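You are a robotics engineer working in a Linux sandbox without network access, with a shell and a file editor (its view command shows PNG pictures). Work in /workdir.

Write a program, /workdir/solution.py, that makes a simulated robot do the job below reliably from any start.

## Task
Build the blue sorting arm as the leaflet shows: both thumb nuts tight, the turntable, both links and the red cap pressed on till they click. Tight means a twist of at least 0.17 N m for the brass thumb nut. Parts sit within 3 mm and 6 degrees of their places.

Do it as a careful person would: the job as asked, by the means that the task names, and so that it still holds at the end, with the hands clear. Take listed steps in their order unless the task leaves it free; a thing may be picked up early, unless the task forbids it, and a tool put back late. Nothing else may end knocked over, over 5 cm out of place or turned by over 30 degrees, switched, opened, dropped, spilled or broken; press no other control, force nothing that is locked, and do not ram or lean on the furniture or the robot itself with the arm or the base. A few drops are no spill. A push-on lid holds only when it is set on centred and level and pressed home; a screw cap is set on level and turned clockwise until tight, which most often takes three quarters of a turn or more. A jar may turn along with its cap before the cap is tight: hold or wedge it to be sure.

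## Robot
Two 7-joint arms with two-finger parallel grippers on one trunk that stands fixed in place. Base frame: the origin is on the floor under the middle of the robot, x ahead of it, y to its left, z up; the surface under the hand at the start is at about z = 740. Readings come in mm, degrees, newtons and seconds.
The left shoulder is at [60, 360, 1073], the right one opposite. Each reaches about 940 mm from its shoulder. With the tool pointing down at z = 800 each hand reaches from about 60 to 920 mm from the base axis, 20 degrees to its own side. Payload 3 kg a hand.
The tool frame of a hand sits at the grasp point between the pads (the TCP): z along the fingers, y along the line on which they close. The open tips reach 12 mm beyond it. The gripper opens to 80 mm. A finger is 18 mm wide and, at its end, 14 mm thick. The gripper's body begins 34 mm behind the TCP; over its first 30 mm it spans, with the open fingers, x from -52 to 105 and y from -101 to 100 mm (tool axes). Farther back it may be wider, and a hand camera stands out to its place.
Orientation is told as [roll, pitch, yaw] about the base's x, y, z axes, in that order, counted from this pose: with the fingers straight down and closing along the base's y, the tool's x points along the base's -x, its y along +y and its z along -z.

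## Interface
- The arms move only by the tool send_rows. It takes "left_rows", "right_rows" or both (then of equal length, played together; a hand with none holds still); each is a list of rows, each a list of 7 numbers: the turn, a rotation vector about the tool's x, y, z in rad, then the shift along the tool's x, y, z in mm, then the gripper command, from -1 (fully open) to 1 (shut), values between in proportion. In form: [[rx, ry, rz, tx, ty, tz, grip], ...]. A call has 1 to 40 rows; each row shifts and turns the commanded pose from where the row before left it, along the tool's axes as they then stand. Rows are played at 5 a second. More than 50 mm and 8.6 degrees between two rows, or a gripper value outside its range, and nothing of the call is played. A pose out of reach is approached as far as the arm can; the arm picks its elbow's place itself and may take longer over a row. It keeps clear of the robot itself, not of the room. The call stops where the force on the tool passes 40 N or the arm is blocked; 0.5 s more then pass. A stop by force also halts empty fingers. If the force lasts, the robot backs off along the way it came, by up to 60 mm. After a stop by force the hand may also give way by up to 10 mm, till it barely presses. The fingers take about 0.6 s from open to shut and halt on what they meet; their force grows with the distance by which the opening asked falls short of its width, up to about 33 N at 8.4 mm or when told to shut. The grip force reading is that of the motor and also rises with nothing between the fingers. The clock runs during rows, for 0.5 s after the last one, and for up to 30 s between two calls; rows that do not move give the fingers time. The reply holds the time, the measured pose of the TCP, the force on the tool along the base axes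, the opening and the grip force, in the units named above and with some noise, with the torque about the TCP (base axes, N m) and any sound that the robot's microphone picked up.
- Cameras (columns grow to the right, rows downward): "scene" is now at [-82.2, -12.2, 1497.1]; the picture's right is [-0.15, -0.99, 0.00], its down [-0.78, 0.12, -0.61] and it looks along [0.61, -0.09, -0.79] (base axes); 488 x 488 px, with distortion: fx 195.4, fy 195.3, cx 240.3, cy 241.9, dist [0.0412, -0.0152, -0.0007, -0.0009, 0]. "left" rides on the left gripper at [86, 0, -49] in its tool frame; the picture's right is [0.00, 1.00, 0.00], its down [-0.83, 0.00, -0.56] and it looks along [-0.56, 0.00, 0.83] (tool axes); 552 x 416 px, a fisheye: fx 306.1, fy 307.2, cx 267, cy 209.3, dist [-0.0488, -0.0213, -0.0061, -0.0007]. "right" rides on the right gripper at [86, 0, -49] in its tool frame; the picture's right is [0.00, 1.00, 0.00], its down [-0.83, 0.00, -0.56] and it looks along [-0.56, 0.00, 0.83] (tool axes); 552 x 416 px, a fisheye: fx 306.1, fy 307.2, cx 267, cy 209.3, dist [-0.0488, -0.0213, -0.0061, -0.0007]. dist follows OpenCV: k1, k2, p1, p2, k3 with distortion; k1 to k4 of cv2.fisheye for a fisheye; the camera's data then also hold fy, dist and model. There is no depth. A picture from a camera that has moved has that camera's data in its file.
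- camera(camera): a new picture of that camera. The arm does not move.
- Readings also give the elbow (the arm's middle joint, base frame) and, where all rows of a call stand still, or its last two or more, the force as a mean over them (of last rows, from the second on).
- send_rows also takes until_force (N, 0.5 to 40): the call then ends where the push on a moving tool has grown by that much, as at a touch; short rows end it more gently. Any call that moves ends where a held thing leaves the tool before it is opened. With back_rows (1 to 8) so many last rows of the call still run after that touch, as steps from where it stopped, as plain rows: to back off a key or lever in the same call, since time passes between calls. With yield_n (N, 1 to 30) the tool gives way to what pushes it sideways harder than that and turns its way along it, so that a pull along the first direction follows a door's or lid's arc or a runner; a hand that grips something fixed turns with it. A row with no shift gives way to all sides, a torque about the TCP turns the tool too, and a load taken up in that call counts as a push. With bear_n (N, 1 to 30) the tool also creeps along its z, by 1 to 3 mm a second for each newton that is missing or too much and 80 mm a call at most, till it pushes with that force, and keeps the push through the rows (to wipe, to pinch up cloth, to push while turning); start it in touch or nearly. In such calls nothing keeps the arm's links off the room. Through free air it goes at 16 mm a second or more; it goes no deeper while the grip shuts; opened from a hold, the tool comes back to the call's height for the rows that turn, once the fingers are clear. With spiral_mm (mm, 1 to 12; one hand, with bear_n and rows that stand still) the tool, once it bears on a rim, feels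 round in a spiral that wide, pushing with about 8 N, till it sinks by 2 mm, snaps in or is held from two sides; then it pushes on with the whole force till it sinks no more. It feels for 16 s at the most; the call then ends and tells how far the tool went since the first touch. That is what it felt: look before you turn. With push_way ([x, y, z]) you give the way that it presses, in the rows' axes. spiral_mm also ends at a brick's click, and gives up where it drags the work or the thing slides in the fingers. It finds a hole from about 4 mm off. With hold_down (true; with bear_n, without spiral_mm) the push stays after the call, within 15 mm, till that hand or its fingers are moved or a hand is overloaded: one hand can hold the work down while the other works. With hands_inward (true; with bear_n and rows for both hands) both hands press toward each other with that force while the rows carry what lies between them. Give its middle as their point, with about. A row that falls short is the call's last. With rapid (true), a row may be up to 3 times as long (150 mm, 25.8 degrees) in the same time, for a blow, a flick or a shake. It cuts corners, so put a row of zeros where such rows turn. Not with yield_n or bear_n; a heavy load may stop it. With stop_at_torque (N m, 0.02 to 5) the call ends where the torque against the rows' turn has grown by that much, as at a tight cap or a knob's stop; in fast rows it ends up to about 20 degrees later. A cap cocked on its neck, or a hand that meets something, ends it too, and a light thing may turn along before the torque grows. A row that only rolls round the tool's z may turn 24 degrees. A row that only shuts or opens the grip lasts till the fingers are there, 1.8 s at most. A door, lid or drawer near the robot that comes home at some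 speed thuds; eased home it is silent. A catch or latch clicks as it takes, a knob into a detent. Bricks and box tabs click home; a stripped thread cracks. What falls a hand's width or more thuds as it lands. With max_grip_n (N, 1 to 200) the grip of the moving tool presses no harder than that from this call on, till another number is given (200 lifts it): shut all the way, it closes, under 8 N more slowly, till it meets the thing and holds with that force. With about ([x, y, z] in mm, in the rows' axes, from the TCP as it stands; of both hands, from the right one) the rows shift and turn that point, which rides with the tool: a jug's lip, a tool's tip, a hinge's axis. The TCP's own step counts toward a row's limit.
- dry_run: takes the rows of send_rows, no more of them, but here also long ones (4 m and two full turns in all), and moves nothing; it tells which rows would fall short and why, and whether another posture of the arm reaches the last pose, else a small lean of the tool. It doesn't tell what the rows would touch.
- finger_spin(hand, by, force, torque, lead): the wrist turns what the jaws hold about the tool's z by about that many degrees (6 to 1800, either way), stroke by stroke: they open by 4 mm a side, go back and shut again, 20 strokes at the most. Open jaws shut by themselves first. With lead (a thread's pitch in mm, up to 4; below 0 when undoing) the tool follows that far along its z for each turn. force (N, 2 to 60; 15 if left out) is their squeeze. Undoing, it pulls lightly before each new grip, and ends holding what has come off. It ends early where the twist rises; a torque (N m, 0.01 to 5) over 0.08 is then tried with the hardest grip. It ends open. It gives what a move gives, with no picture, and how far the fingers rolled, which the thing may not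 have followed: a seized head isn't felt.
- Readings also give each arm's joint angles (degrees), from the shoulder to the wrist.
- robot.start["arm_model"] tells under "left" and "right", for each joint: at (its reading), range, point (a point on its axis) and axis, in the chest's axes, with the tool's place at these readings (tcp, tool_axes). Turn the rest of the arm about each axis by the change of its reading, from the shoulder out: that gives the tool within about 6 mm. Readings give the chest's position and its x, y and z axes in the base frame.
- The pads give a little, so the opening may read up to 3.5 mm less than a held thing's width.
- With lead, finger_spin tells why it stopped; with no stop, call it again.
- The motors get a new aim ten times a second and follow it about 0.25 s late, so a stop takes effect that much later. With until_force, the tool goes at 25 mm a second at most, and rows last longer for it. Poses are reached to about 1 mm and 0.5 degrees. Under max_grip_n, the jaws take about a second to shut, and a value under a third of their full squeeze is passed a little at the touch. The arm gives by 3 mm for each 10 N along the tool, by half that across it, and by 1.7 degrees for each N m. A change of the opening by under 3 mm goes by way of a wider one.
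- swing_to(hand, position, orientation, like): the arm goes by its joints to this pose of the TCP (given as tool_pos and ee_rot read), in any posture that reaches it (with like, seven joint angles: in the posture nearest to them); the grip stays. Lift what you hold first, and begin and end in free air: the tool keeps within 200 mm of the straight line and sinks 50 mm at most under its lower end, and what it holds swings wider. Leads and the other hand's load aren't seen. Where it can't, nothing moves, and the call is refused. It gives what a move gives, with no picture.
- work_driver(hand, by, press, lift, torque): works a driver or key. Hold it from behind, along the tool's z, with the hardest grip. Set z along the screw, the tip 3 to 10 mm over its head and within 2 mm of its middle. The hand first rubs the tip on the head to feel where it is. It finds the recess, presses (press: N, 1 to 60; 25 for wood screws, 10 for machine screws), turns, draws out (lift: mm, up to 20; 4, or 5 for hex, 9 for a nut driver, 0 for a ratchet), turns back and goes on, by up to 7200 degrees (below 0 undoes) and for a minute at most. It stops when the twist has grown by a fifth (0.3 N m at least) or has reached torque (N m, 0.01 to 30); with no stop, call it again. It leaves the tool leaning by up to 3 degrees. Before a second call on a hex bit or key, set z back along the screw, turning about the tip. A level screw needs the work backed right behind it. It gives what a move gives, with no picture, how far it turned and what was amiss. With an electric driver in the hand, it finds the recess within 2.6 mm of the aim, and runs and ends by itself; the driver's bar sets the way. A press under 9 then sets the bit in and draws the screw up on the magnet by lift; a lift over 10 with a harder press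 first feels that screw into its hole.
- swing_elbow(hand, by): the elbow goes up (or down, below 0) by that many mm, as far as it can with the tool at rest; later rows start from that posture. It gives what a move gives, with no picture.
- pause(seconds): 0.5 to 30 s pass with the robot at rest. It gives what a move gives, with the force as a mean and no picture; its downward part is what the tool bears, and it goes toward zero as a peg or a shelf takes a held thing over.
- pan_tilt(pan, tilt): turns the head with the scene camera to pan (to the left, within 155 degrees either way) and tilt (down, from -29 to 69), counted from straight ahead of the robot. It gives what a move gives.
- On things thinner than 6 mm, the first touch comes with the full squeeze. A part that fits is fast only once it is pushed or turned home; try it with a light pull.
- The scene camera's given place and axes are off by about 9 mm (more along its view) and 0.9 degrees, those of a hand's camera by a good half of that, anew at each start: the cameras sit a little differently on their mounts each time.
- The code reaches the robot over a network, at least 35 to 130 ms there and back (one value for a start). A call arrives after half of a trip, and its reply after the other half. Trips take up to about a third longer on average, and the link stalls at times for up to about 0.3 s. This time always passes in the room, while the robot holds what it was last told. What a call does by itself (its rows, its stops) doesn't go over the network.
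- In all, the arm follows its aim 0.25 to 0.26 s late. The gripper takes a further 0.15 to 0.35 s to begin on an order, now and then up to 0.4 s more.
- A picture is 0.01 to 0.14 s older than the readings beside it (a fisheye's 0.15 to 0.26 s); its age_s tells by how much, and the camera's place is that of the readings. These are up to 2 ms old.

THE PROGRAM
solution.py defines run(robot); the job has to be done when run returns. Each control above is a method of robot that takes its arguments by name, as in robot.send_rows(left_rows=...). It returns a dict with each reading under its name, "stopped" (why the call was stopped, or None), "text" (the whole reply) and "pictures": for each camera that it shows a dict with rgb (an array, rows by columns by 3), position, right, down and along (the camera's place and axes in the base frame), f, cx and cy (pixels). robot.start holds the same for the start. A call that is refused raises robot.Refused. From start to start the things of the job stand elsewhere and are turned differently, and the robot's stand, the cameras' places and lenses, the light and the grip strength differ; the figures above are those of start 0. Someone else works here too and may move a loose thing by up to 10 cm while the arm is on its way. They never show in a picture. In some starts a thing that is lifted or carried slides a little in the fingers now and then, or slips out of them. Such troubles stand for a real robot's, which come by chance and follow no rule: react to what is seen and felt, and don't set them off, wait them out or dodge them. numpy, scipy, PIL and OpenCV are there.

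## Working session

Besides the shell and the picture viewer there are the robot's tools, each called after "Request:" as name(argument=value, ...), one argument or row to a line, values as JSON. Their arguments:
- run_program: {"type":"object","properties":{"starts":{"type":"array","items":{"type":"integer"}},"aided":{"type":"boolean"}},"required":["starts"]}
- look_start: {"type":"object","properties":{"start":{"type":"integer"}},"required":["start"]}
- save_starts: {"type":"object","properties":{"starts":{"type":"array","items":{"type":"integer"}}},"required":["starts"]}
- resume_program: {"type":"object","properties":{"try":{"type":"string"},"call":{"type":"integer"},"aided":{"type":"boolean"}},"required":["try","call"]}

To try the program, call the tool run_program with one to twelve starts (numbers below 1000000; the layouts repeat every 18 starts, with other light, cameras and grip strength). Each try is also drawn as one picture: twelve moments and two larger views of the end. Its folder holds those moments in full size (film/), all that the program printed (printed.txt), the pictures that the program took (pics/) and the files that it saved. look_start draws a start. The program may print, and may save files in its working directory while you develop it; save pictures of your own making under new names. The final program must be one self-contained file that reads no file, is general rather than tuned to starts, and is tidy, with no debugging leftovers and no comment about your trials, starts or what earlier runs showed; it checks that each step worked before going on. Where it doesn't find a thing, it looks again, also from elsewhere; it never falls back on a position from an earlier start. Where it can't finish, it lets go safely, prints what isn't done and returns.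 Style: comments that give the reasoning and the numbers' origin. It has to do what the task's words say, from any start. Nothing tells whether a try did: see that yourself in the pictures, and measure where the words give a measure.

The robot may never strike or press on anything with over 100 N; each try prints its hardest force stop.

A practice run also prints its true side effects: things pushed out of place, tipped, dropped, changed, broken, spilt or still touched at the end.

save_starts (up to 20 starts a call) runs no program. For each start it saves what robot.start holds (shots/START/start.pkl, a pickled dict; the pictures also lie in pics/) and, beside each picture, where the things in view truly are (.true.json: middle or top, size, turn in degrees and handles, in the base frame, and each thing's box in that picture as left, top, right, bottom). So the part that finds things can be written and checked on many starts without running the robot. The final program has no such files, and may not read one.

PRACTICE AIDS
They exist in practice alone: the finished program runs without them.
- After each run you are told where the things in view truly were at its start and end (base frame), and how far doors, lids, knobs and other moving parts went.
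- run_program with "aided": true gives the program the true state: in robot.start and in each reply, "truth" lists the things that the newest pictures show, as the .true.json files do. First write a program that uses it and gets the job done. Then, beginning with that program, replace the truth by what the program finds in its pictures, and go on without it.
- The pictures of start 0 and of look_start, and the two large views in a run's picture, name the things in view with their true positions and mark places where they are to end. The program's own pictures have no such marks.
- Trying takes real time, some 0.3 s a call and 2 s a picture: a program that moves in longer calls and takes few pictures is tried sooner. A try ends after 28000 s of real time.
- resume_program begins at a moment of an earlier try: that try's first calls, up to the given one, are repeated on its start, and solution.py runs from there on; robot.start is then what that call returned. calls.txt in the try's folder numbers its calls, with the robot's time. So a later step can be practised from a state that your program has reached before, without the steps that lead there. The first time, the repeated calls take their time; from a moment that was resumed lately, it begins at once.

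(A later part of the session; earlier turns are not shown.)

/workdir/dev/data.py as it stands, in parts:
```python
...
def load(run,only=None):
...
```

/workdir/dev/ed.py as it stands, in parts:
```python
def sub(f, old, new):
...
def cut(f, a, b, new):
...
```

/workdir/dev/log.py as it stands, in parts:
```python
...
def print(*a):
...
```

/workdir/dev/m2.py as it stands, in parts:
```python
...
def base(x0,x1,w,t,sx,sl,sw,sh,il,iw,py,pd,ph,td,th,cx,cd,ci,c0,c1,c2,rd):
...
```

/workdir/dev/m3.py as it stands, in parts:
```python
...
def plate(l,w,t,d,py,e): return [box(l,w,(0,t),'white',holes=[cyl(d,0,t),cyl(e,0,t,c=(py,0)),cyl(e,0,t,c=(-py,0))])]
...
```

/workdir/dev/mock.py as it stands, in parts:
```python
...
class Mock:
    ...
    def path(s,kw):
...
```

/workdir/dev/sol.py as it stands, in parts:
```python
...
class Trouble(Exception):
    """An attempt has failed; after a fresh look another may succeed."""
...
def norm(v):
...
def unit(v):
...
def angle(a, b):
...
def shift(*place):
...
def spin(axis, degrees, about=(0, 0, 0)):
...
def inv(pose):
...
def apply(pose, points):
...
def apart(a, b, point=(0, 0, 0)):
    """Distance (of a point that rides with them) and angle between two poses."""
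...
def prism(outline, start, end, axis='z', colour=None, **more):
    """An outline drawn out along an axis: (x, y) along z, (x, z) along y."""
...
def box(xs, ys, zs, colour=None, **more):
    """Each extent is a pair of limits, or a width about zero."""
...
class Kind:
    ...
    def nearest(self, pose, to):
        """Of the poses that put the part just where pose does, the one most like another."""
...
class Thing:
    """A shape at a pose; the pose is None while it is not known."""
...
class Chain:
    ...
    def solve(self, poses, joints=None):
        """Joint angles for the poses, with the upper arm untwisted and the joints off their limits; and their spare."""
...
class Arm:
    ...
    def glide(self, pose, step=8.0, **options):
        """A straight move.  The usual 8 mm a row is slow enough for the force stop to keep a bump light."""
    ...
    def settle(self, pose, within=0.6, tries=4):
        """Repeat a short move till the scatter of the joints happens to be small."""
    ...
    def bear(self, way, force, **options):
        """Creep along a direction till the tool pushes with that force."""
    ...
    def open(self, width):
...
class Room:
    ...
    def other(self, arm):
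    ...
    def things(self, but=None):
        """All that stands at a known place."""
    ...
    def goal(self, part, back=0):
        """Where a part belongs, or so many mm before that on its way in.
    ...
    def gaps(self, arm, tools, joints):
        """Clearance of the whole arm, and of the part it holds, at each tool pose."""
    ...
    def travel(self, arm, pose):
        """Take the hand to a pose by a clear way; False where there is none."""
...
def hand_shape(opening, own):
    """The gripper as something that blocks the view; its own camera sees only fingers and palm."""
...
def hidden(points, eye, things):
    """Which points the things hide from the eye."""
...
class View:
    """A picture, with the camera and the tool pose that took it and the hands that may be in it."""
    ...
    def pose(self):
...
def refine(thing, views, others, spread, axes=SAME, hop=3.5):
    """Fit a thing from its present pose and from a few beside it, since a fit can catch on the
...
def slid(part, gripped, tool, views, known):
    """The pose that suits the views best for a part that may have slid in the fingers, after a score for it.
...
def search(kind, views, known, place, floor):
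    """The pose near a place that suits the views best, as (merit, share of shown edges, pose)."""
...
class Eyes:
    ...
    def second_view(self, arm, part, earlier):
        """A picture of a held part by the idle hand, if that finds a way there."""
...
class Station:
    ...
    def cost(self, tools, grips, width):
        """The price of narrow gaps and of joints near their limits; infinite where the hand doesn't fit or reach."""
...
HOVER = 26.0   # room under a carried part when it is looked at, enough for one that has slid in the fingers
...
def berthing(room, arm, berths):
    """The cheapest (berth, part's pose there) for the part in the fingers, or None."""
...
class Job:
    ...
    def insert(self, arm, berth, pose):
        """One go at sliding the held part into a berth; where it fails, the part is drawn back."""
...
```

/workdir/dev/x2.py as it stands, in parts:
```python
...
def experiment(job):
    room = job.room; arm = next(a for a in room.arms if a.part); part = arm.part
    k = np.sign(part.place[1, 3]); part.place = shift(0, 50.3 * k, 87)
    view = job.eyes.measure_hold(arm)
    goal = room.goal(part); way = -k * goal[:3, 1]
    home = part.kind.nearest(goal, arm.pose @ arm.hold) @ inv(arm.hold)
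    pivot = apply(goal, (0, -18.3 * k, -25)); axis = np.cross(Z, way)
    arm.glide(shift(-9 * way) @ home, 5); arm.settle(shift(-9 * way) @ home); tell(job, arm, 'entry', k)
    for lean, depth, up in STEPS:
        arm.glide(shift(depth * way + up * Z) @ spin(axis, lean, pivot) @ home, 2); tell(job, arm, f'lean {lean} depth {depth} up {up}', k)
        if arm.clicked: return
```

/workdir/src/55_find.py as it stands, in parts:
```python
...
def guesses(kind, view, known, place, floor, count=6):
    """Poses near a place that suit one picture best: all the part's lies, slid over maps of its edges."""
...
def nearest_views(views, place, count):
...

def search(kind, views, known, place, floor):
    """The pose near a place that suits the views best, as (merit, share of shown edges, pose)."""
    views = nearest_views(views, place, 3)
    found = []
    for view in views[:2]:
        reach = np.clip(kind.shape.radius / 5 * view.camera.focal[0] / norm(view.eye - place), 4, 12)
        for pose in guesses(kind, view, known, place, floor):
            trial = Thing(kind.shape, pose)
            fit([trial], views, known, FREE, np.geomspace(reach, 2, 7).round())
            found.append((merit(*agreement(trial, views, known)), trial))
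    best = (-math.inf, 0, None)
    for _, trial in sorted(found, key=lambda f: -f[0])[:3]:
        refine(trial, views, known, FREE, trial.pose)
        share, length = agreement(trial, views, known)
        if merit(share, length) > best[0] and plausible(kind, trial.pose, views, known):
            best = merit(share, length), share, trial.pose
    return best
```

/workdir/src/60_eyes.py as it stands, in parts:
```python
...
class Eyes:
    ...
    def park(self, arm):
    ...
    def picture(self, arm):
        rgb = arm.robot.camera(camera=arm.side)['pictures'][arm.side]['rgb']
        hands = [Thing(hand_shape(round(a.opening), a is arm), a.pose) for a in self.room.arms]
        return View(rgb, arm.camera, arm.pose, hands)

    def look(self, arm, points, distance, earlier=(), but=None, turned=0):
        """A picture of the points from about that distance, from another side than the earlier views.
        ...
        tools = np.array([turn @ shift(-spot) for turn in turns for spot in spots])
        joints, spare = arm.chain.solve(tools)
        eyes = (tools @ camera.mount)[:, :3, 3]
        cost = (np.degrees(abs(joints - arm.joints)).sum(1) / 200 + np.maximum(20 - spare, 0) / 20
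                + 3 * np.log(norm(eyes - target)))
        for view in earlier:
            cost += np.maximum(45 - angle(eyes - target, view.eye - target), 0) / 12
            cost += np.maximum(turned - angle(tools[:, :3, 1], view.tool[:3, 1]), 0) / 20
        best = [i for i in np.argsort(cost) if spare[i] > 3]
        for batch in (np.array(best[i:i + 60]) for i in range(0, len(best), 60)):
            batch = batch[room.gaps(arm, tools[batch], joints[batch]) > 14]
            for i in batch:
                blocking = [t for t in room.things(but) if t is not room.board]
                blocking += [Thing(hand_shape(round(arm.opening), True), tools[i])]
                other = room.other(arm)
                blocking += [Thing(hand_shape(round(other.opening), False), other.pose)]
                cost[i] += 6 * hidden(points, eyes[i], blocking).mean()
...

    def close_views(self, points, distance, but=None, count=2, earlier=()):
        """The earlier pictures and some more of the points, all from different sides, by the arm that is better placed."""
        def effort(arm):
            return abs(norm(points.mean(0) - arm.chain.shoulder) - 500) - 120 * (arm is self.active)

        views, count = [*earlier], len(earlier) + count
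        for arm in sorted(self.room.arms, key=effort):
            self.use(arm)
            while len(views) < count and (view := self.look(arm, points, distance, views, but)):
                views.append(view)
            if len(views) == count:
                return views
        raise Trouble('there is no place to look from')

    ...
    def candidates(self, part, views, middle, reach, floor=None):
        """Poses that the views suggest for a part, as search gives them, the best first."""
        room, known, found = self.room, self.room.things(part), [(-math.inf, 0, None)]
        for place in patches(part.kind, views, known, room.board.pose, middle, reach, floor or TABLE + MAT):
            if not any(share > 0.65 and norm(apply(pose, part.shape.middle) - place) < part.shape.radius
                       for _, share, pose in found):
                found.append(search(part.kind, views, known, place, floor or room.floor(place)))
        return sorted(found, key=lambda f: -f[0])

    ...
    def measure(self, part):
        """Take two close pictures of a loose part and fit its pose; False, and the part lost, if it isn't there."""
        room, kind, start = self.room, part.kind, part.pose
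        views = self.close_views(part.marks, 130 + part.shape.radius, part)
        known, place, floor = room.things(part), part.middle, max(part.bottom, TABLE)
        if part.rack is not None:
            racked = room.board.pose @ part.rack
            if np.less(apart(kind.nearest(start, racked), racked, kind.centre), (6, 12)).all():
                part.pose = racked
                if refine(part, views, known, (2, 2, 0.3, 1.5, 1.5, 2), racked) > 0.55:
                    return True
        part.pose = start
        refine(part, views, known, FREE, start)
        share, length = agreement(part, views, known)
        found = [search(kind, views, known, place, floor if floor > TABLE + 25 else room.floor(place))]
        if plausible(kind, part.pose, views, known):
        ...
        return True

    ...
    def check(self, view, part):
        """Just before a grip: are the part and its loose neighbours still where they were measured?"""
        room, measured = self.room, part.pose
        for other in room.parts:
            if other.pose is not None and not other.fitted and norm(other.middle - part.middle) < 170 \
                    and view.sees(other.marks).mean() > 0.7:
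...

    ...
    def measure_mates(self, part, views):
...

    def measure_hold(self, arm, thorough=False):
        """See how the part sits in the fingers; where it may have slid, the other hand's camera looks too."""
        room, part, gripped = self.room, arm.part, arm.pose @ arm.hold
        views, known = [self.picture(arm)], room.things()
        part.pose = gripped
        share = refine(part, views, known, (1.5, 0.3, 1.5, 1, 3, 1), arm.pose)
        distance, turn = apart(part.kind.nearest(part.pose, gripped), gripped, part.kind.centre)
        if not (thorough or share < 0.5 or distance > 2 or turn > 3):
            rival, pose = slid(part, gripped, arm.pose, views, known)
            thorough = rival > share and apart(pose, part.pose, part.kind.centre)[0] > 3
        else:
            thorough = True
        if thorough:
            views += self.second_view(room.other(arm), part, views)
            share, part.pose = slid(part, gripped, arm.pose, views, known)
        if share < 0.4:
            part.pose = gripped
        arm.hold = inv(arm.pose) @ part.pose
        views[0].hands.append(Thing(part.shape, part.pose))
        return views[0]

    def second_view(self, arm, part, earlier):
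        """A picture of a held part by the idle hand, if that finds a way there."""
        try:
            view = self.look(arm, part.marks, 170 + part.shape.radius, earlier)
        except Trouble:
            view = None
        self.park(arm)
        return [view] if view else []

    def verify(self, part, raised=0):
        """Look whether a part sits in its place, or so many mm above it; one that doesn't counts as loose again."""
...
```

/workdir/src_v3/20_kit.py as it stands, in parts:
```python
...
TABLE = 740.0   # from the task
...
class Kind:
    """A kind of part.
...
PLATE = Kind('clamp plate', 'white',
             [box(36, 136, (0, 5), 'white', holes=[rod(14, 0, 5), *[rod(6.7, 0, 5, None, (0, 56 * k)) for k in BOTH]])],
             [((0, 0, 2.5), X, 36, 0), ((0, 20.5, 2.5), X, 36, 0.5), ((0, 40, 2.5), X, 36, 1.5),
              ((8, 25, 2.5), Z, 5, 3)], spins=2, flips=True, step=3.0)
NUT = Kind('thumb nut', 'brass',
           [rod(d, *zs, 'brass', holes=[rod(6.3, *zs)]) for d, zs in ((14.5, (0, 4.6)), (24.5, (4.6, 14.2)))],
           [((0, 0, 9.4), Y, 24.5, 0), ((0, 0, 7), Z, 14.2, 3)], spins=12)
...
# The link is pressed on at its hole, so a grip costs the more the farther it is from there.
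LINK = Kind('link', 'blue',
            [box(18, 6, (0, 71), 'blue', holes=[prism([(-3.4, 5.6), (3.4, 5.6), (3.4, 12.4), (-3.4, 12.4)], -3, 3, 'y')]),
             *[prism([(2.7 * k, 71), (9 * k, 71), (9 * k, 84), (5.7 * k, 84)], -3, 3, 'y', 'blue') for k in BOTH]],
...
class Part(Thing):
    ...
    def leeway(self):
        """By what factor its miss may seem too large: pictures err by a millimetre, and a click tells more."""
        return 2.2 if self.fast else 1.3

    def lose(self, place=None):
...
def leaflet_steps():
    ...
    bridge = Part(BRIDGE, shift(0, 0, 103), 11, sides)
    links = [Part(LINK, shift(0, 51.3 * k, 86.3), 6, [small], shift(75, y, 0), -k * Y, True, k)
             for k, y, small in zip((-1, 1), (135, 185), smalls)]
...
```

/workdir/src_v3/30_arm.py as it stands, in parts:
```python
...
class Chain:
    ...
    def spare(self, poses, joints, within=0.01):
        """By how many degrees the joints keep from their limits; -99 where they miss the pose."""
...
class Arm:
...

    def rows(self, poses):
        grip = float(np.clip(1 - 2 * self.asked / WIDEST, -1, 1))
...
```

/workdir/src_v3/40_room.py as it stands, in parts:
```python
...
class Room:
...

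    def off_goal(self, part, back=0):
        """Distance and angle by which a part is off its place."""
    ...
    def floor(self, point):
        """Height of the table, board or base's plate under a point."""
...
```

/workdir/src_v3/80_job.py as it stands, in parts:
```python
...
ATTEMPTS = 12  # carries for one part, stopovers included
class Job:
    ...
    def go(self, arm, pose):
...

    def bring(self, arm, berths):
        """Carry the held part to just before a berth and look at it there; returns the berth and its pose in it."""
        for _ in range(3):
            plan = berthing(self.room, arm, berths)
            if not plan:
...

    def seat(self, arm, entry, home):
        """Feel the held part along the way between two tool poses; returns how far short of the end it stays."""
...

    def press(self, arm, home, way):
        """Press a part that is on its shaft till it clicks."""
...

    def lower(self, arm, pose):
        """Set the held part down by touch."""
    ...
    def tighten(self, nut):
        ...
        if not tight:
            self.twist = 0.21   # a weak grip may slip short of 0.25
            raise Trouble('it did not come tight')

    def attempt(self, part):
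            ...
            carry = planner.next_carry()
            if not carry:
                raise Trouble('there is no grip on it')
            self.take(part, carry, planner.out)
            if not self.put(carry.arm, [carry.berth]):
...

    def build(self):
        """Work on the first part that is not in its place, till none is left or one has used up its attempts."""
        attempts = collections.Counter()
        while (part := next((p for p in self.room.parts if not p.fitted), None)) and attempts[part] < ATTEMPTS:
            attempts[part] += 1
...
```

```bash
cd /workdir/dev && cat > h3.py <<'E'
"""second view availability at every hold of a batch"""
from mock import *
import glob,re
def states(pattern):
    for d in sorted(glob.glob('/workdir/runs/'+pattern)):
        SS=pickle.load(open(d+'/shots.pkl','rb')); n=int(d.split('start')[1]); name=None; seen=set()
        for l in open(d+'/log.txt'):
            if '] == ' in l: name=l.split('== ')[1].split(' #')[0]
            if 'hold v' in l and name not in seen:
                seen.add(name)
                i=int(re.search(r'hold v(\d+)',l)[1]); j=i if SS[i]['tag'].startswith('measure_hold') else i-1
                s=SS[j]; r=Mock(n%18); job=Job(r); room=job.room
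                for t,p in zip((room.base,room.board,room.racks,room.leaflet,*room.parts),s['poses']): t.pose=p
                for a,(o,p) in zip(room.arms,s['arms']):
                    a.pose=a.aim=p; a.opening=a.asked=o; a.joints=a.chain.solve(p[None])[0][0]
                    m=r.arms[a.side]; m.pose,m.joints,m.opening=p,a.joints,o
                arm=room.arms[s['side']=='right']; part=next(p for p in room.parts if p.name==name)
                arm.part,arm.hold=part,s['holds'][s['side']=='right']; part.pose=arm.pose@arm.hold
                yield n,j,job,arm,part
if __name__=='__main__':
  for n,j,job,arm,part in states(sys.argv[1]):
    if len(sys.argv)>2 and not re.search(sys.argv[2],part.name): continue
    e=job.eyes; first=View(np.full((40,200,3),100,np.uint8),arm.camera,arm.pose,[]); other=job.room.other(arm); t0=time.time()
    v=e.second_view(other,part,[first])
    if v:
        v=v[0]; hands=[Thing(hand_shape(round(arm.opening),False),arm.pose)]
        print(n,j,part.name,arm.side,'dist %.0f angle %.0f hidden %.2f'%(norm(v.eye-part.middle),angle(v.eye-part.middle,first.eye-part.middle),hidden(part.marks,v.eye,hands+[t for t in job.room.things() if t is not job.room.board]).mean()),'cpu %.1f'%(time.time()-t0))
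    else: print(n,j,part.name,arm.side,'NONE',part.middle,'cpu %.1f'%(time.time()-t0))
E
export OMP_NUM_THREADS=1 OPENBLAS_NUM_THREADS=1; timeout 500 python3 h3.py '028_*' 'small|link|cap'
```

```text
21 67 right small servo left dist 261 angle 104 hidden 0.07 cpu 0.3
21 73 left small servo left NONE [568.  41. 903.] cpu 0.1
21 85 right link left dist 288 angle 50 hidden 0.33 cpu 0.3
22 69 right small servo left dist 261 angle 106 hidden 0.11 cpu 0.2
22 82 left small servo left NONE [668. -61. 903.] cpu 0.1
22 95 right link right dist 284 angle 53 hidden 0.33 cpu 0.3
22 101 left link left dist 288 angle 52 hidden 0.33 cpu 0.3
22 140 red cap left NONE [558. -95. 905.] cpu 0.1
23 104 right small servo left dist 261 angle 118 hidden 0.11 cpu 0.2
23 111 left small servo left NONE [667.  89. 904.] cpu 0.1
23 126 right link left dist 288 angle 49 hidden 0.33 cpu 0.2
23 152 left link left dist 288 angle 53 hidden 0.33 cpu 0.2
24 72 right small servo left dist 261 angle 106 hidden 0.09 cpu 0.2
24 78 left small servo left NONE [619.  39. 902.] cpu 0.1
24 90 right link left dist 288 angle 50 hidden 0.33 cpu 0.2
24 96 left link left dist 288 angle 52 hidden 0.44 cpu 0.2
24 121 red cap left dist 243 angle 119 hidden 0.25 cpu 0.3
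25 92 right small servo left dist 261 angle 118 hidden 0.11 cpu 0.2
25 98 left small servo left NONE [518.  91. 904.] cpu 0.1
25 111 right link left dist 289 angle 67 hidden 0.44 cpu 0.2
26 68 right small servo left dist 261 angle 106 hidden 0.09 cpu 0.2
26 74 left small servo left NONE [619. -10. 904.] cpu 0.1
26 86 right link left dist 288 angle 51 hidden 0.44 cpu 0.3
26 92 left link left dist 288 angle 54 hidden 0.33 cpu 0.2
26 117 red cap right dist 243 angle 119 hidden 0.25 cpu 0.3
28 69 right small servo left dist 261 angle 108 hidden 0.11 cpu 0.3
28 75 left small servo left NONE [669.  39. 902.] cpu 0.1
28 87 right link left dist 288 angle 52 hidden 0.33 cpu 0.2
28 93 left link left dist 288 angle 55 hidden 0.33 cpu 0.3
28 178 red cap right NONE [ 518. -197.  777.] cpu 0.1
29 66 right small servo left dist 261 angle 122 hidden 0.04 cpu 0.3
29 73 left small servo left NONE [ 617. -110.  904.] cpu 0.1
29 85 right link right dist 284 angle 53 hidden 0.39 cpu 0.3
29 94 left link left dist 287 angle 54 hidden 1.00 cpu 0.3
29 179 red cap right NONE [ 509. -149.  904.] cpu 0.1
30 64 right small servo left dist 261 angle 117 hidden 0.11 cpu 0.3
30 70 left small servo left NONE [ 619. -111.  902.] cpu 0.1
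30 100 right link right dist 284 angle 52 hidden 0.33 cpu 0.3
30 106 left link left dist 288 angle 49 hidden 0.33 cpu 0.3
30 138 red cap left NONE [ 510. -145.  904.] cpu 0.1
33 64 right small servo left dist 261 angle 108 hidden 0.13 cpu 0.2
33 70 left small servo left NONE [620. -10. 903.] cpu 0.1
33 82 right link left dist 288 angle 51 hidden 0.33 cpu 0.2
33 92 left link left dist 288 angle 52 hidden 0.33 cpu 0.2
33 124 red cap right NONE [508. -46. 904.] cpu 0.1
34 91 right small servo left dist 261 angle 103 hidden 0.09 cpu 0.2
34 97 left small servo left NONE [567.  40. 903.] cpu 0.1
34 109 right link left dist 288 angle 48 hidden 0.33 cpu 0.2
34 115 left link left dist 288 angle 54 hidden 0.33 cpu 0.2
34 198 red cap right dist 243 angle 47 hidden 0.23 cpu 0.3
35 72 right small servo left dist 261 angle 108 hidden 0.13 cpu 0.2
35 78 left small servo left NONE [668. -61. 903.] cpu 0.1
35 91 right link right dist 284 angle 52 hidden 0.33 cpu 0.2
35 97 left link left dist 288 angle 52 hidden 0.33 cpu 0.2
35 161 red cap right NONE [559. -96. 904.] cpu 0.1
```

```bash
cd /workdir && cat > /tmp/e2.py <<'E'
import sys; sys.path.insert(0,'/workdir/dev')
from ed import *
cut('60_eyes.py','        best = [i for i in np.argsort(cost) if spare[i] > 3]','    def close_views(','''        free = np.flatnonzero(spare > 3)
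        if len(free):
            free = free[room.gaps(arm, tools[free], joints[free]) > 14]
        blocking = [t for t in room.things(but) if t is not room.board] + [room.other(arm).hand(False)]
        ranked = []
        for i in sorted(free, key=lambda i: cost[i]):
            if len(ranked) < 20 or cost[i] < ranked[4][0]:
                hand = Thing(arm.hand(True).shape, tools[i])
                ranked = sorted([*ranked, (cost[i] + 6 * hidden(points, eyes[i], [hand, *blocking]).mean(), i)])
        return next((self.picture(arm) for _, i in ranked[:20] if room.travel(arm, tools[i])), None)

''')
sub('60_eyes.py','''        hands = [Thing(hand_shape(round(a.opening), a is arm), a.pose) for a in self.room.arms]
        return View(rgb, arm.camera, arm.pose, hands)''','''        return View(rgb, arm.camera, arm.pose, [a.hand(a is arm) for a in self.room.arms])''')
sub('30_arm.py','''    def rows(self, poses):''','''    def hand(self, own):
        """The gripper as it blocks the view of its own camera, or of the other."""
        return Thing(hand_shape(round(self.opening), own), self.pose)

    def rows(self, poses):''')
cut('60_eyes.py','    def measure_hold(self, arm, thorough','    def verify(self, part','''    def measure_hold(self, arm, thorough=False):
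        """See how the part sits in the fingers; where it may have slid, the other hand's camera looks too."""
        room, part, gripped = self.room, arm.part, arm.pose @ arm.hold
        views, known = [self.picture(arm)], room.things()
        part.pose = gripped
        share = refine(part, views, known, (1.5, 0.3, 1.5, 1, 3, 1), arm.pose)
        rival, pose = slid(part, gripped, arm.pose, views, known)
        if (thorough or share < 0.5 or (rival > share and apart(pose, part.pose, part.kind.centre)[0] > 3)
                or np.greater(apart(part.kind.nearest(part.pose, gripped), gripped, part.kind.centre), (2, 3)).any()):
            if second := self.second_view(room.other(arm), part, views):
                share, part.pose = slid(part, gripped, arm.pose, views + [second], known)
            elif rival > share + 0.04:
                share, part.pose = rival, pose
        if share < 0.37:
            part.pose = gripped
        arm.hold = inv(arm.pose) @ part.pose
        views[0].hands.append(Thing(part.shape, part.pose))
        return views[0]

    def second_view(self, arm, part, earlier):
        """A picture of a held part by the idle hand, from as near as the other hand lets it come; or None."""
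        try:
            return self.look(arm, part.marks, 170 + part.shape.radius, earlier) or self.look(arm, part.marks, 320, earlier)
        except Trouble:
            return None
        finally:
            self.park(arm)

''')
E
python3 /tmp/e2.py && ./build.sh && cd dev && sed -i 's/v=v\[0\]; hands/hands/' h3.py && export OMP_NUM_THREADS=1 OPENBLAS_NUM_THREADS=1 && timeout 560 python3 h3.py '028_*' > /tmp/h3.txt; grep -c . /tmp/h3.txt; grep -E 'NONE|hidden 0.[6-9]|hidden 1|dist [3-9]' /tmp/h3.txt | cut -c1-90; awk '{s+=$NF} END {print s/NR}' /tmp/h3.txt
```

```text
180
21 24 clamp plate right dist 324 angle 117 hidden 0.16 cpu 0.2
21 73 left small servo left dist 322 angle 112 hidden 0.41 cpu 0.3
22 26 clamp plate left dist 324 angle 117 hidden 0.16 cpu 0.2
22 82 left small servo left dist 322 angle 112 hidden 0.43 cpu 0.3
22 134 forearm right dist 358 angle 96 hidden 0.17 cpu 0.2
22 140 red cap left dist 319 angle 103 hidden 0.15 cpu 0.4
23 26 clamp plate left dist 324 angle 117 hidden 0.16 cpu 0.2
23 32 left thumb nut left dist 320 angle 113 hidden 0.13 cpu 0.3
23 57 right thumb nut left dist 320 angle 114 hidden 0.15 cpu 0.3
23 66 turntable right dist 300 angle 122 hidden 0.07 cpu 0.2
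23 111 left small servo left dist 322 angle 110 hidden 0.44 cpu 0.3
24 30 clamp plate left dist 323 angle 117 hidden 0.16 cpu 0.2
24 36 left thumb nut left dist 320 angle 119 hidden 0.00 cpu 0.3
24 45 right thumb nut left dist 320 angle 119 hidden 0.06 cpu 0.3
24 54 turntable right dist 300 angle 122 hidden 0.07 cpu 0.2
24 78 left small servo left dist 322 angle 113 hidden 0.46 cpu 0.3
25 37 large servo left dist 432 angle 63 hidden 1.00 cpu 0.3
25 48 clamp plate right dist 324 angle 118 hidden 0.16 cpu 0.2
25 74 turntable left dist 300 angle 121 hidden 0.07 cpu 0.2
25 98 left small servo left dist 322 angle 111 hidden 0.44 cpu 0.3
26 26 clamp plate left dist 323 angle 117 hidden 0.16 cpu 0.2
26 32 left thumb nut right dist 320 angle 103 hidden 0.09 cpu 0.3
26 41 right thumb nut right dist 320 angle 120 hidden 0.00 cpu 0.3
26 74 left small servo left dist 322 angle 112 hidden 0.46 cpu 0.3
28 24 clamp plate left dist 323 angle 117 hidden 0.16 cpu 0.2
28 30 left thumb nut right dist 320 angle 101 hidden 0.00 cpu 0.3
28 39 right thumb nut left dist 320 angle 119 hidden 0.12 cpu 0.3
28 51 turntable right dist 300 angle 122 hidden 0.07 cpu 0.2
28 75 left small servo left dist 322 angle 111 hidden 0.37 cpu 0.3
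28 172 forearm right dist 355 angle 86 hidden 0.25 cpu 0.2
28 178 red cap right dist 321 angle 103 hidden 0.12 cpu 0.4
29 22 clamp plate left dist 324 angle 117 hidden 0.16 cpu 0.2
29 37 right thumb nut right dist 320 angle 118 hidden 0.00 cpu 0.3
29 73 left small servo left dist 322 angle 113 hidden 0.46 cpu 0.3
29 173 forearm right dist 355 angle 84 hidden 0.25 cpu 0.2
29 179 red cap right dist 319 angle 100 hidden 0.23 cpu 0.4
30 22 clamp plate left dist 323 angle 118 hidden 0.16 cpu 0.2
30 37 right thumb nut right dist 320 angle 117 hidden 0.00 cpu 0.3
30 46 turntable right dist 300 angle 122 hidden 0.07 cpu 0.2
30 70 left small servo left dist 322 angle 112 hidden 0.48 cpu 0.3
30 132 forearm right dist 355 angle 83 hidden 0.33 cpu 0.2
30 138 red cap left dist 320 angle 102 hidden 0.12 cpu 0.5
33 28 left thumb nut right dist 320 angle 114 hidden 0.06 cpu 0.3
33 37 right thumb nut right dist 320 angle 118 hidden 0.07 cpu 0.4
33 46 turntable left dist 300 angle 121 hidden 0.07 cpu 0.3
33 70 left small servo left dist 322 angle 110 hidden 0.44 cpu 0.4
33 124 red cap right dist 320 angle 103 hidden 0.25 cpu 0.5
34 40 clamp plate right dist 324 angle 118 hidden 0.16 cpu 0.3
34 54 left thumb nut left dist 320 angle 115 hidden 0.06 cpu 0.4
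34 97 left small servo left dist 322 angle 110 hidden 0.44 cpu 0.4
35 22 clamp plate left dist 324 angle 113 hidden 0.16 cpu 0.3
35 78 left small servo left dist 322 angle 113 hidden 0.43 cpu 0.4
35 85 bridge right dist 318 angle 88 hidden 0.50 cpu 0.4
35 155 forearm right dist 355 angle 84 hidden 0.25 cpu 0.3
35 161 red cap right dist 320 angle 33 hidden 0.40 cpu 0.4
0.248333
```

```bash
cd /workdir && cat > /tmp/e3.py <<'E'
import sys; sys.path.insert(0,'/workdir/dev')
from ed import *
sub('20_kit.py','shift(0, 51.3 * k, 86.3)','shift(0, 50.3 * k, 87)')
cut('80_job.py','    def bring(self, arm, berths):','    def seat(self','''    def bring(self, arm, berths, thorough):
        """Carry the held part to just before a berth and look at it there; returns the berth and its pose in it."""
        for _ in range(3):
            plan = berthing(self.room, arm, berths)
            if not plan:
                break
            berth, pose = plan
            hover = shift(-berth.way * (berth.lead + HOVER)) @ pose
            self.go(arm, hover @ inv(arm.hold))
            # The hand's own camera sees a link edge on, and so may not tell that it has sunk.
            view = self.eyes.measure_hold(arm, thorough or arm.part.kind is LINK)
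            if np.less(apart(arm.pose @ arm.hold, hover), (5, 5)).all():
                if berth.final:
                    self.eyes.measure_mates(arm.part, self.eyes.build_views + [view])
                return berth, pose
        raise Trouble('the hand can not bring it there as it is held')

''')
cut('80_job.py','    def press(self, arm, home, way):','    def lower(self','''    def press(self, arm, entry, home):
        """Set a part on its upright shaft and press it till it clicks; whether it did."""
        if self.seat(arm, entry, home) < 5:
            for force in (8, 13, 18):
                if not arm.clicked:
                    arm.bear(-Z, force)
        return arm.clicked

    def push_on(self, arm, entry, home):
        """Push a link onto its level shaft till it clicks; whether it did.

        The loose stack under the shaft gives way at 1 N, leaning by 3/4 of a degree for each mm and
        lifting the shaft's tip.  So depth tells nothing, and the link has to lean and rise along.
        The click takes 2 N, while 6 N lever the side plate up: with no click at 3.5, another aim is tried.
        """
        way = unit(home[:3, 3] - entry[:3, 3])
        across, hole = np.cross(Z, way), apply(home @ arm.hold, LINK_HOLE)
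        for aside, up in ((0, 1.2), (0, 2.8), (1.6, 1.6), (-1.6, 1.6), (0, -0.3)):
            aim = shift(aside * across + up * Z)
            arm.glide(aim @ entry, 4, until_force=6)
            if arm.stopped:
                break
            arm.settle(aim @ entry)
            for depth in (-3, -1.5, 0, 1.5, 3, 4, 5, 6, 7, 8):
                if not arm.clicked and -arm.force @ way < 3.5:
                    beyond = max(depth + 1.3, 0)
                    arm.glide(aim @ shift(depth * way + 0.08 * beyond * Z) @ spin(across, 0.75 * beyond, hole) @ home, 2)
            if arm.clicked:
                arm.glide(aim @ shift(-0.6 * Z) @ home, 2)
                break
        return arm.clicked

    def insert(self, arm, berth, pose):
        """One go at sliding the held part into a berth; where it fails, the part is drawn back."""
        part = arm.part
        entry = shift(-berth.way * (berth.lead + 3)) @ pose
        if berth.final:
            entry, pose = (part.kind.nearest(self.room.goal(part, back), pose) for back in (part.lead + 3, part.thread))
        entry, home = entry @ inv(arm.hold), pose @ inv(arm.hold)
        clicks, arm.clicked = berth.final and part.clicks, False
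        if clicks:
            done = (self.push_on if part.kind is LINK else self.press)(arm, entry, home)
        else:   # half of the shortest guided way, 6 mm, tells a part that is in from one that stands on the rim
            done = self.seat(arm, entry, home) < 3
        if not done:
            farthest = arm.pose
            arm.glide(shift(-3 * berth.way) @ farthest)   # the push ends first, lest that pass for a pull
            arm.glide(shift(-berth.way * HOVER) @ entry, 4, until_force=10)
            if not arm.stopped:
                return False
            arm.glide(farthest, 3, until_force=10)   # it holds against a pull, so it is on after all
        part.fast = clicks
        return True

''')
sub('80_job.py','''        for _ in range(3):
            berth, pose = self.bring(arm, berths)''','''        for again in (False, True, True):
            berth, pose = self.bring(arm, berths, again)''')
sub('20_kit.py','''LINK = Kind('link', 'blue',
            [box(18, 6, (0, 71), 'blue', holes=[prism([(-3.4, 5.6), (3.4, 5.6), (3.4, 12.4), (-3.4, 12.4)], -3, 3, 'y')]),''',
'''LINK_HOLE = np.array([0, 0, 9.0])
LINK = Kind('link', 'blue',
            [box(18, 6, (0, 71), 'blue', holes=[prism(LINK_HOLE[::2] + [(-3.4, -3.4), (3.4, -3.4), (3.4, 3.4), (-3.4, 3.4)], -3, 3, 'y')]),''')
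sub('80_job.py','''            self.twist = 0.21   # a weak grip may slip short of 0.25
''','''            self.twist = max(self.twist - 0.02, 0.2)   # a weak grip may slip short of it
''')
sub('80_job.py','''            if not carry:
                raise Trouble''','''            if not carry:
                part.lose()   # it may have been seen wrongly
                raise Trouble''')
sub('80_job.py','''    def build(self):
        """Work on the first part that is not in its place, till none is left or one has used up its attempts."""
        attempts = collections.Counter()
        while (part := next((p for p in self.room.parts if not p.fitted), None)) and attempts[part] < ATTEMPTS:''',
'''    def next_part(self):
        """The first part in the leaflet's order that is not in its place, or None.

        The clamp plate can wedge on the studs with one end up.  The nut on that end draws it flat,
        while the other would lock it so: hence the nut over the higher end goes first.
        """
        room = self.room
        left = [part for part in room.parts if not part.fitted]
        if left and left[0].kind is NUT:
            up = next(part for part in room.parts if part.kind is PLATE).pose[:3, 2]
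            return min((part for part in left if part.kind is NUT), key=lambda nut: room.goal(nut)[:3, 3] @ up)
        return left[0] if left else None

    def build(self):
        """Work on one part after the other, till none is left or one has used up its attempts."""
        attempts = collections.Counter()
        while (part := self.next_part()) and attempts[part] < ATTEMPTS:''')
sub('60_eyes.py','''        room, measured = self.room, part.pose
        for other in room.parts:
            if other.pose is not None and not other.fitted and norm(other.middle - part.middle) < 170 \\''','''        room, measured, middle = self.room, part.pose, part.middle
        for other in room.parts:
            if other.pose is not None and not other.fitted and norm(other.middle - middle) < 170 \\''')
E
python3 /tmp/e3.py && ./build.sh && grep -n "verify v\|== .*nut\|== clamp" runs/028_start33/log.txt | head -20 | cut -c1-170; python3 dev/q1.py 2>&1 | tail -30
```

```text
22:[ 128.6]   verify v18 True 0.70 [ 0.8 -1.6  0.7 -2.7 -0.4 -0.2] err [ 0.7 -0.6  0.4] tilt 3/0 yaw -0/-1 base [620.2 -45.   -0.2]
23:[ 128.6] == clamp plate #81
31:[ 173.0]   verify v24 True 0.80 [-0.3 -0.4 -0.  -0.   0.5  0.1] err [-0.5 -0.3 -0.8] tilt 0/0 yaw 0/0 base [619.7 -44.9   0. ]
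32:[ 173.0] == left thumb nut #113
40:[ 221.8]   verify v30 True 0.81 [ 0.3  0.3  6.5  1.3 -0.6 -0. ] err [-0.1  0.2  0.3] tilt 1/0 yaw 0/-13 base [619.9 -45.    0.2]
44:[ 404.9]   verify v33 True 0.88 [-0.3  0.4  0.9 -0.6  0.5  0. ] err [-0.1 -0.6  0.7] tilt 1/0 yaw 0/-36 base [619.4 -45.1   0.2]
45:[ 404.9] == right thumb nut #169
53:[ 450.5]   verify v39 True 0.80 [-0.2 -0.2  6.5  2.3  1.3  0. ] err [ 0.1 -0.7  0.5] tilt 3/0 yaw 0/128 base [619.7 -44.4   0.3]
57:[ 624.7]   verify v42 True 0.81 [ 0.3 -0.8  0.4 -0.  -0.2 -0. ] err [0.1 0.  0.2] tilt 0/0 yaw 0/103 base [619.6 -44.3   0.3]
67:[ 675.8]   verify v48 True 0.83 [ 0.9 -0.2  0.7  0.  -0.2 -0.7] err [0.2 0.3 0.5] tilt 0/0 yaw -0/180 base [619.3 -44.5   0.2]
78:[ 715.1]   verify v54 True 0.63 [ 1.  -1.1 -1.8 -1.  -0.5 -1.7] err [ 0.6 -0.4 -2.3] tilt 1/0 yaw -1/0 base [619.6 -43.9   0.3]
88:[ 758.5]   verify v60 True 0.71 [ 0.6  0.1  0.3 -0.3  1.2 -0.8] err [ 0.2  0.1 -0.4] tilt 1/0 yaw -0/0 base [619.2 -44.3   0.3]
97:[ 801.2]   verify v66 True 0.80 [-0.6  0.5  0.5  0.3 -1.1 -1.1] err [-0.6  0.1  0.5] tilt 1/90 yaw 179/89 base [619.4 -44.    0.3]
107:[ 848.4]   verify v72 True 0.79 [ 1.8 -0.9  0.2 -0.5 -0.8 -0.3] err [ 0.6 -0.   0. ] tilt 1/90 yaw -0/270 base [619.1 -44.8   0.2]
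116:[ 901.5]   verify v78 True 0.79 [ 1.  -0.9  0.7  0.3 -0.4 -0.6] err [ 0.2 -0.4 -0.2] tilt 0/0 yaw -0/180 base [619.3 -44.5   0.3]
133:[ 971.7]   verify v85 True 0.88 [-0.3  0.1  0.7  1.3 -0.9 -0.2] err [-0.7  0.  -0.2] tilt 2/91 yaw -0/90 base [619.1 -44.    0.1]
148:[1025.4]   verify v94 True 0.77 [ 1.7 -1.1  0.3 -1.6 -0.8 -0.7] err [0.1 0.2 0.2] tilt 2/92 yaw -0/270 base [619.2 -44.4   0.2]
164:[1131.5]   verify v108 True 0.76 [-0.3 -0.3  0.9  0.1 -0.2 -0. ] err [ 0.4 -0.2  0.3] tilt 0/0 yaw 0/160 base [619.9 -44.5   0.3]
173:[1178.2]   verify v114 True 0.88 [-0.3 -0.9  0.6 -0.6 -0.9 -0.5] err [ 0.2 -0.9  0.3] tilt 1/0 yaw -0/-90 base [619.8 -44.7   0.3]
182:[1218.7]   verify v120 True 0.79 [-0.6 -0.   0.3 -0.5 -1.4 -0.8] err [-2.1 -0.2  1.8] tilt 2/0 yaw -0/0 base [619.4 -44.4   0.6]
019_start19 [(0, 0, 49)] change [ 0. 0.1 -0.1 -0.3 -0.2 -0. ] err [ |  True [ 0.9 0.5 0.4 -0.6 -0.1 0.5] | 3 [ 0.1 0.8 0.2 -0. 0.4 0.3] err [-0.3
020_start18 [(0, 0, 49)] change [ 0.1 0. -0. -0. -0.1 0. ] err [0.1 |  True [ 0.8 0.1 0.4 -0.3 -0.2 -0.4] | 9 [ 0.7 -0.1 0.4 0.1 0.5 -0.1] err [-0
020_start21 [(0, 0, 49)] change [ 0.5 -0.3 -0.2 -0.3 -0.7 0.3] err  |  True [ 0.3 0.4 0.5 -0.4 0.2 0.5] | 2 [0. 0.5 0.6 0. 1.7 0.7] err [-0.3 -0
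020_start22 [(0, 0, 49)] change [ 0. 0.5 -0.8 0.4 -0.7 0.4] err [0. |  True [ 0.6 0. 0.7 -0. -0.1 0. ] | 0 [ 0.1 -0. 0.5 -0.2 0.1 0.2] err [-0.
020_start24 [(0, 0, 49)] change [ 0.2 0.2 -0.9 0.2 -0.1 0.1] err [  |  True [-0.4 0.8 0.6 -0.3 -0.3 -0.1] | 9 [-0.2 0.5 0.1 0.1 -0.5 -0.1] err [ 0
020_start27 [(0, 0, 49)] change [ 0.7 -0.1 -0.5 0.4 0.4 -0.1] err [ |  True [-0.7 0. 0.6 -0.2 -0.2 -0.3] | 8 [ 0.5 0. -0.2 0.5 0.2 -0.4] err [ 0.
020_start32 [(0, 0, 49)] change [ 0.2 0.3 -0.6 0.3 -0.1 -0. ] err [ |  True [ 0.5 0.3 1. -0.3 0.2 0.1] | 3 [ 0.6 -0.2 0.8 -0.1 -1.1 -0.1] err [
020_start34 [(0, 0, 49)] change [ 0. -0.1 -0.2 -0.3 0. 0. ] err [0. |  True [-0.1 -0.4 0.5 -0. 0.2 -0.1] | 4 [ 0.1 -0.1 0.6 0.1 -0.4 -0.1] err [-
020_start35 [(0, 0, 49)] change [ 0. 0.1 -0.3 -0. -0.4 0.2] err [ 0 |  True [ 0. 0.1 0.9 -0. -0. -0.1] | 3 [-0. -0.1 0.6 0.1 -0.4 -0.1] err [-0
028_start21 [(0, 2, 53), (1, 2, 52)] change [-0.3 0. -1. -0.3 -0.6 -0.1] err [  |  short 1.2 [-0.2 -0.5 1.2 0.4 0. -0.2] | 6 [-0.2 0.5 1.9 -1.7 0.1 -0.1] err [ 0
028_start22 [(0, 0, 49)] change [ 0.2 0.3 -0.8 -0.1 -0.6 -0.1] err  |  short 0.6 [ 0.6 -0.2 0.6 -0.2 0.1 -0.2] | 5 [ 0.9 -0.6 0.6 -0. -0.5 -0.3] err [ 
028_start23 [(0, 0, 49)] change [-0.3 0.2 -0. 0.2 -0.4 0. ] err [ 0 |  short -0.3 [ 1.5 -0.5 -0.3 0.4 0.5 -0.1] | 6 [ 1. -0.1 0.2 0.3 0.3 -0.1] err [-0.
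028_start24 [(0, 0, 49)] change [ 0.2 0.4 -0.5 -0. -0. 0.1] err [0. |  short -0.2 [-0.2 -1.1 -0.2 -0.4 0.6 -0.1] | 1 [-0.1 0.6 -0. -0.1 -0.9 -0.2] err [ 
028_start25 [(0, 0, 49)] change [ 0.3 -0.1 0.7 -0. -0.6 0. ] err [  |  short 0.0 [-0.7 0.2 0. -0.1 0.3 0.1] | 5 [ 0.5 -0.4 0.3 -0.1 1.5 0.3] err [ 0
028_start26 [(0, 2, 53), (1, 0, 49)] change [-0.1 0.1 -0.2 -0.1 -0. -0.2] err [ |  short 1.0 [0.4 0.3 1. 0.1 0.1 0.3] | 4 [-0.2 -0.2 2.2 1.6 -0.2 -0. ] err [ 
028_start28 [(0, 0, 49)] change [ 0.1 0.3 -0.7 -0. -0.1 0.3] err [  |  short 0.2 [-0.7 0.1 0.2 0.3 0.1 0.2] | 4 [ 0.3 -0.6 0.3 0.1 0.1 0.2] err [-0.
028_start29 [(0, 0, 49)] change [ 0.3 0.2 -0.6 -0.2 -0.2 0.1] err [ |  short 0.4 [ 0.1 0. 0.4 -0. 0.2 -0. ] | 5 [-0.2 -0.8 0.7 0. 1.1 0.1] err [-0.5
028_start30 [(0, 0, 49)] change [ 0.5 0.1 -0.8 0.6 -0. -0. ] err [  |  short -0.1 [ 0.2 -0.2 -0.1 0.1 -0.1 -0. ] | 2 [-0.2 -0.9 1.1 0.2 0.4 -0.1] err [-0
028_start33 [(0, 0, 49)] change [-0.3 0. -0.3 0.1 -0.1 -0.1] err [  |  short 0.4 [-0.5 -0.5 0.5 -0.2 0.1 0.1] | 0 [-0.3 -0.4 -0. -0. 0.5 0.1] err [-0.
028_start34 [(0, 0, 49)] change [ 0.6 -0.1 -0.6 -0.4 -0.4 0.2] err  |  short 0.6 [-0.6 0.2 0.6 -0.2 -0. -0. ] | 6 [0.7 0.1 0.9 0. 0.5 0.3] err [0.3 0.
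028_start35 [(0, 0, 49)] change [ 0.1 0.4 -0.5 0.5 -0.6 0.2] err [  |  short 0.2 [ 1. 0.4 0.2 -0. 0.1 -0.5] | 5 [ 1.1 0.3 0. -0. -0.2 -0.1] err [-0.
```

```bash
cd /workdir && cat > /tmp/e4.py <<'E'
import sys; sys.path.insert(0,'/workdir/dev')
from ed import *
sub('20_kit.py','''        """By what factor its miss may seem too large: pictures err by a millimetre, and a click tells more."""
        return 2.2 if self.fast else 1.3''','''        """By what factor its miss may seem too large: pictures err by a millimetre, a click tells more,
        and a nut that seems high has not clamped the plate."""
        return 2.2 if self.fast else 1 if self.thread else 1.3''')
# hints
sub('55_find.py','''def search(kind, views, known, place, floor):
    """The pose near a place that suits the views best, as (merit, share of shown edges, pose)."""
    views = nearest_views(views, place, 3)
    found = []
    for view in views[:2]:
        reach = np.clip(kind.shape.radius / 5 * view.camera.focal[0] / norm(view.eye - place), 4, 12)
        for pose in guesses(kind, view, known, place, floor):
''','''def search(kind, views, known, place, floor, hints):
    """The pose near a place that suits the views best, as (merit, share of shown edges, pose).

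    hints: poses to try besides those in which the part would lie on the floor.
    """
    views = nearest_views(views, place, 3)
    hints = [pose for pose in hints if norm(apply(pose, kind.shape.middle) - place)[()] < kind.shape.radius + 40]
    found = []
    for view in views[:2]:
        reach = np.clip(kind.shape.radius / 5 * view.camera.focal[0] / norm(view.eye - place), 4, 12)
        for pose in guesses(kind, view, known, place, floor) + (hints if view is views[0] else []):
''')
sub('55_find.py','place)[()] <','place) <')
sub('40_room.py','''    def off_goal(self, part, back=0):''','''    def nests(self, part):
        """The poses in which a part is held up: in its rack, and in its place once its turn has come."""
        due = all(p.fitted or p.kind is part.kind for p in self.parts[:self.parts.index(part)])
        return [self.base.pose @ pose for pose in (part.rack, part.place if due else None) if pose is not None]

    def off_goal(self, part, back=0):''')
sub('60_eyes.py','search(part.kind, views, known, place, floor or room.floor(place))','search(part.kind, views, known, place, floor or room.floor(place), room.nests(part))')
sub('60_eyes.py','search(kind, views, known, place, floor if floor > TABLE + 25 else room.floor(place))','search(kind, views, known, place, floor if floor > TABLE + 25 else room.floor(place), room.nests(part))')
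E
python3 /tmp/e4.py && ./build.sh && grep -n "forearm" runs/028_start23/log.txt | cut -c1-200 | head -30; grep -n "cap" runs/028_start28/log.txt | cut -c1-200 | head -50; cat dev/c4.py | head -40
```

```text
11:[  59.8]    forearm [ 650.1 -180.8  756.6   -0.1   -1.1    0.6]
361:[1971.8] == forearm #1139
362:[1978.6]   measure v190 forearm True 0.67 [ 650.4 -178.6  756.9   -0.2    0.4   -0.7] err [ 0.6 -0.2  0.1] tilt 0/0 yaw -1/-1
365:[1997.5] PRINT forearm: it slipped out of the fingers
366:[1997.5] == forearm #1155
367:[1997.5]   find [('forearm', array([ 701. , -179.4,  826. ]))]
368:[2034.4]   measure v196 forearm False 0.44 None 
369:[2041.5]   measure v198 forearm True 0.45 [ 652.1 -178.4  757.3 -165.2  -35.7   -2.2] err [  8.4   5.9 -22.1] tilt 142/0 yaw -2/0
370:[2047.7]   measure v200 forearm False 0.43 None 
371:[2047.7] PRINT forearm: it is not to be seen
372:[2047.7] == forearm #1182
373:[2047.7]   find [('forearm', array([ 710.4, -173.1,  763.9]))]
374:[2082.4]   measure v205 forearm False 0.48 None 
375:[2089.3]   measure v207 forearm False 0.36 None 
376:[2096.6]   measure v209 forearm False 0.38 None 
377:[2138.5]   measure v215 forearm True 0.41 [ 653.  -177.7  756.6 -158.4  -43.    -6.6] err [  7.9   5.7 -14.7] tilt 133/0 yaw -7/0
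378:[2145.2]   measure v217 forearm True 0.48 [ 651.8 -178.4  755.9 -163.6  -42.8   -5. ] err [  7.    3.9 -16.2] tilt 135/0 yaw -5/0
379:[2145.2] PRINT forearm: there is no grip on it
380:[2145.2] == forearm #1241
381:[2151.8]   measure v219 forearm True 0.43 [ 651.6 -178.5  756.7 -164.2  -42.7   -4.6] err [  6.8   3.9 -15.5] tilt 135/0 yaw -5/0
382:[2151.8] PRINT forearm: there is no grip on it
383:[2151.8] == forearm #1247
384:[2158.4]   measure v221 forearm True 0.41 [ 651.7 -178.4  757.4 -162.9  -42.8   -5.2] err [  6.8   4.1 -14.6] tilt 135/0 yaw -5/0
385:[2158.4] PRINT forearm: there is no grip on it
386:[2158.4] == forearm #1253
387:[2164.9]   measure v223 forearm True 0.39 [ 651.5 -178.6  757.7 -162.8  -42.3   -5.1] err [  6.7   4.  -14.9] tilt 135/0 yaw -5/0
388:[2164.9] PRINT forearm: there is no grip on it
389:[2164.9] == forearm #1259
390:[2171.8]   measure v225 forearm True 0.41 [ 651.6 -178.6  757.6 -162.4  -42.4   -5.3] err [  6.8   4.  -14.7] tilt 135/0 yaw -5/0
391:[2171.8] PRINT forearm: there is no grip on it
13:[  88.3]    red cap [ 823.5 -173.1  753.7  179.2   -0.8   90. ]
500:[2373.5] == red cap #1203
501:[2384.9]   measure v176 red cap True 0.61 [ 822.8 -173.   754.2 -180.     1.7 -159. ] err [-0.1  0.1  0.8] tilt 178/180 yaw -159/150
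507:[2422.7] == red cap #1227
508:[2426.2]   measure v180 red cap True 0.73 [ 517.3 -199.8  763.6 -180.     0.8  166.7] err [0.4 0.1 1.3] tilt 179/180 yaw 167/218
510:[2444.4]       shown red cap 0.00 212
511:[2444.4] PRINT red cap: the red cap is not where it was
512:[2444.4] == red cap #1238
513:[2444.4]   find [('red cap', array([ 517.4, -199.9,  757.3]))]
514:[2477.1]   measure v186 red cap True 0.85 [ 528.7 -257.3  763.1 -180.     1.5  180. ] err [-0.1  0.7  0.8] tilt 178/180 yaw 180/212
515:[2481.3]   measure v188 red cap True 0.81 [ 528.6 -257.8  763.5 -180.     2.2  140. ] err [-0.2  0.1  1.1] tilt 178/180 yaw 140/212
521:[2513.6] == red cap #1281
522:[2517.0]   measure v192 red cap True 0.53 [ 521.2 -196.5  757.7 -180.    86.3   59.2] err [-0.1 -0.9  0.2] tilt 94/86 yaw 59/237
546:[2629.6] PRINT red cap: it does not go in
547:[2629.6] == red cap #1337
553:[2664.8]   measure v202 red cap True 0.57 [ 625.5  172.9  763.   180.     2.1 -103.9] err [-0.5  0.1  0.6] tilt 178/180 yaw -104/24
559:[2697.3] == red cap #1376
560:[2700.8]   measure v206 red cap True 0.62 [632.7 171.8 756.8   0.   90.   89.3] err [ 0.8  1.2 -0.2] tilt 90/88 yaw 89/-86
584:[2809.5] PRINT red cap: it does not go in
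585:[2809.5] == red cap #1428
591:[2856.9]   measure v218 red cap True 0.56 [627.1 176.4 763.2 180.    1.8  87.9] err [ 0.  -0.8  0.9] tilt 178/180 yaw 88/59
597:[2898.3] == red cap #1475
598:[2902.3]   measure v222 red cap True 0.60 [630.6 173.1 756.9 180.   90.  -29.5] err [-0.9  1.2 -0.1] tilt 90/88 yaw -30/-31
622:[3018.5] PRINT red cap: it does not go in
623:[3018.5] == red cap #1533
629:[3055.7]   measure v232 red cap True 0.61 [ 626.2  177.   763.2 -180.     2.2  130. ] err [ 0.3 -0.2  0.9] tilt 178/180 yaw 130/95
635:[3101.6] == red cap #1578
636:[3105.8]   measure v237 red cap True 0.56 [ 628.2  171.   756.9 -180.    90.   -26.2] err [-0.5  0.8 -0.1] tilt 90/88 yaw -26/-26
660:[3217.3] PRINT red cap: it does not go in
661:[3217.3] == red cap #1631
667:[3254.0]   measure v247 red cap True 0.56 [627.8 177.3 762.9 180.    1.   91.1] err [-0.2  0.1  0.5] tilt 179/180 yaw 91/93
673:[3291.3] == red cap #1671
674:[3295.3]   measure v251 red cap True 0.55 [553.  467.2 746.5   0.   84.4 -91.6] err [-0.2  0.9 -0.8] tilt 84/86 yaw -92/267
from data import *
ims=[]
for s in range(18):
    st=Fake(s).start
    for c in ('left','right'):
        ims.append(cv2.resize(st['pictures'][c]['rgb'],None,fx=.42,fy=.42,interpolation=cv2.INTER_AREA))
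grid(ims,'../v/a.png',8)
for run in RUNS:
    V,base,B=calibrated(run)
    for v in V:
        if v.tag=='first':
            g=np.stack(np.meshgrid(np.arange(-190,120,8),np.arange(-330,330,8),[0]),-1).reshape(-1,3)
            out=[]
            for P in (g,g[:,:]*(.5,.2,1)+(-30,0,8),g*(1,.1,1)+(0,400*(1 if v.side=='left' else -1),-9)):
                P=apply(B,P); px=v.project(P[v.sees(P)]).round().astype(int); c=np.median(v.image[px[:,1],px[:,0]],0); out+=[c.round(),(c/c.mean()).round(2)]
            gray=v.image.mean(2); gx=np.hypot(cv2.Sobel(gray,-1,1,0)/8,cv2.Sobel(gray,-1,0,1)/8)
            print(run[-7:],v.side[0],*out,np.percentile(gx[20:280,80:470],[25,50]).round(2))
```

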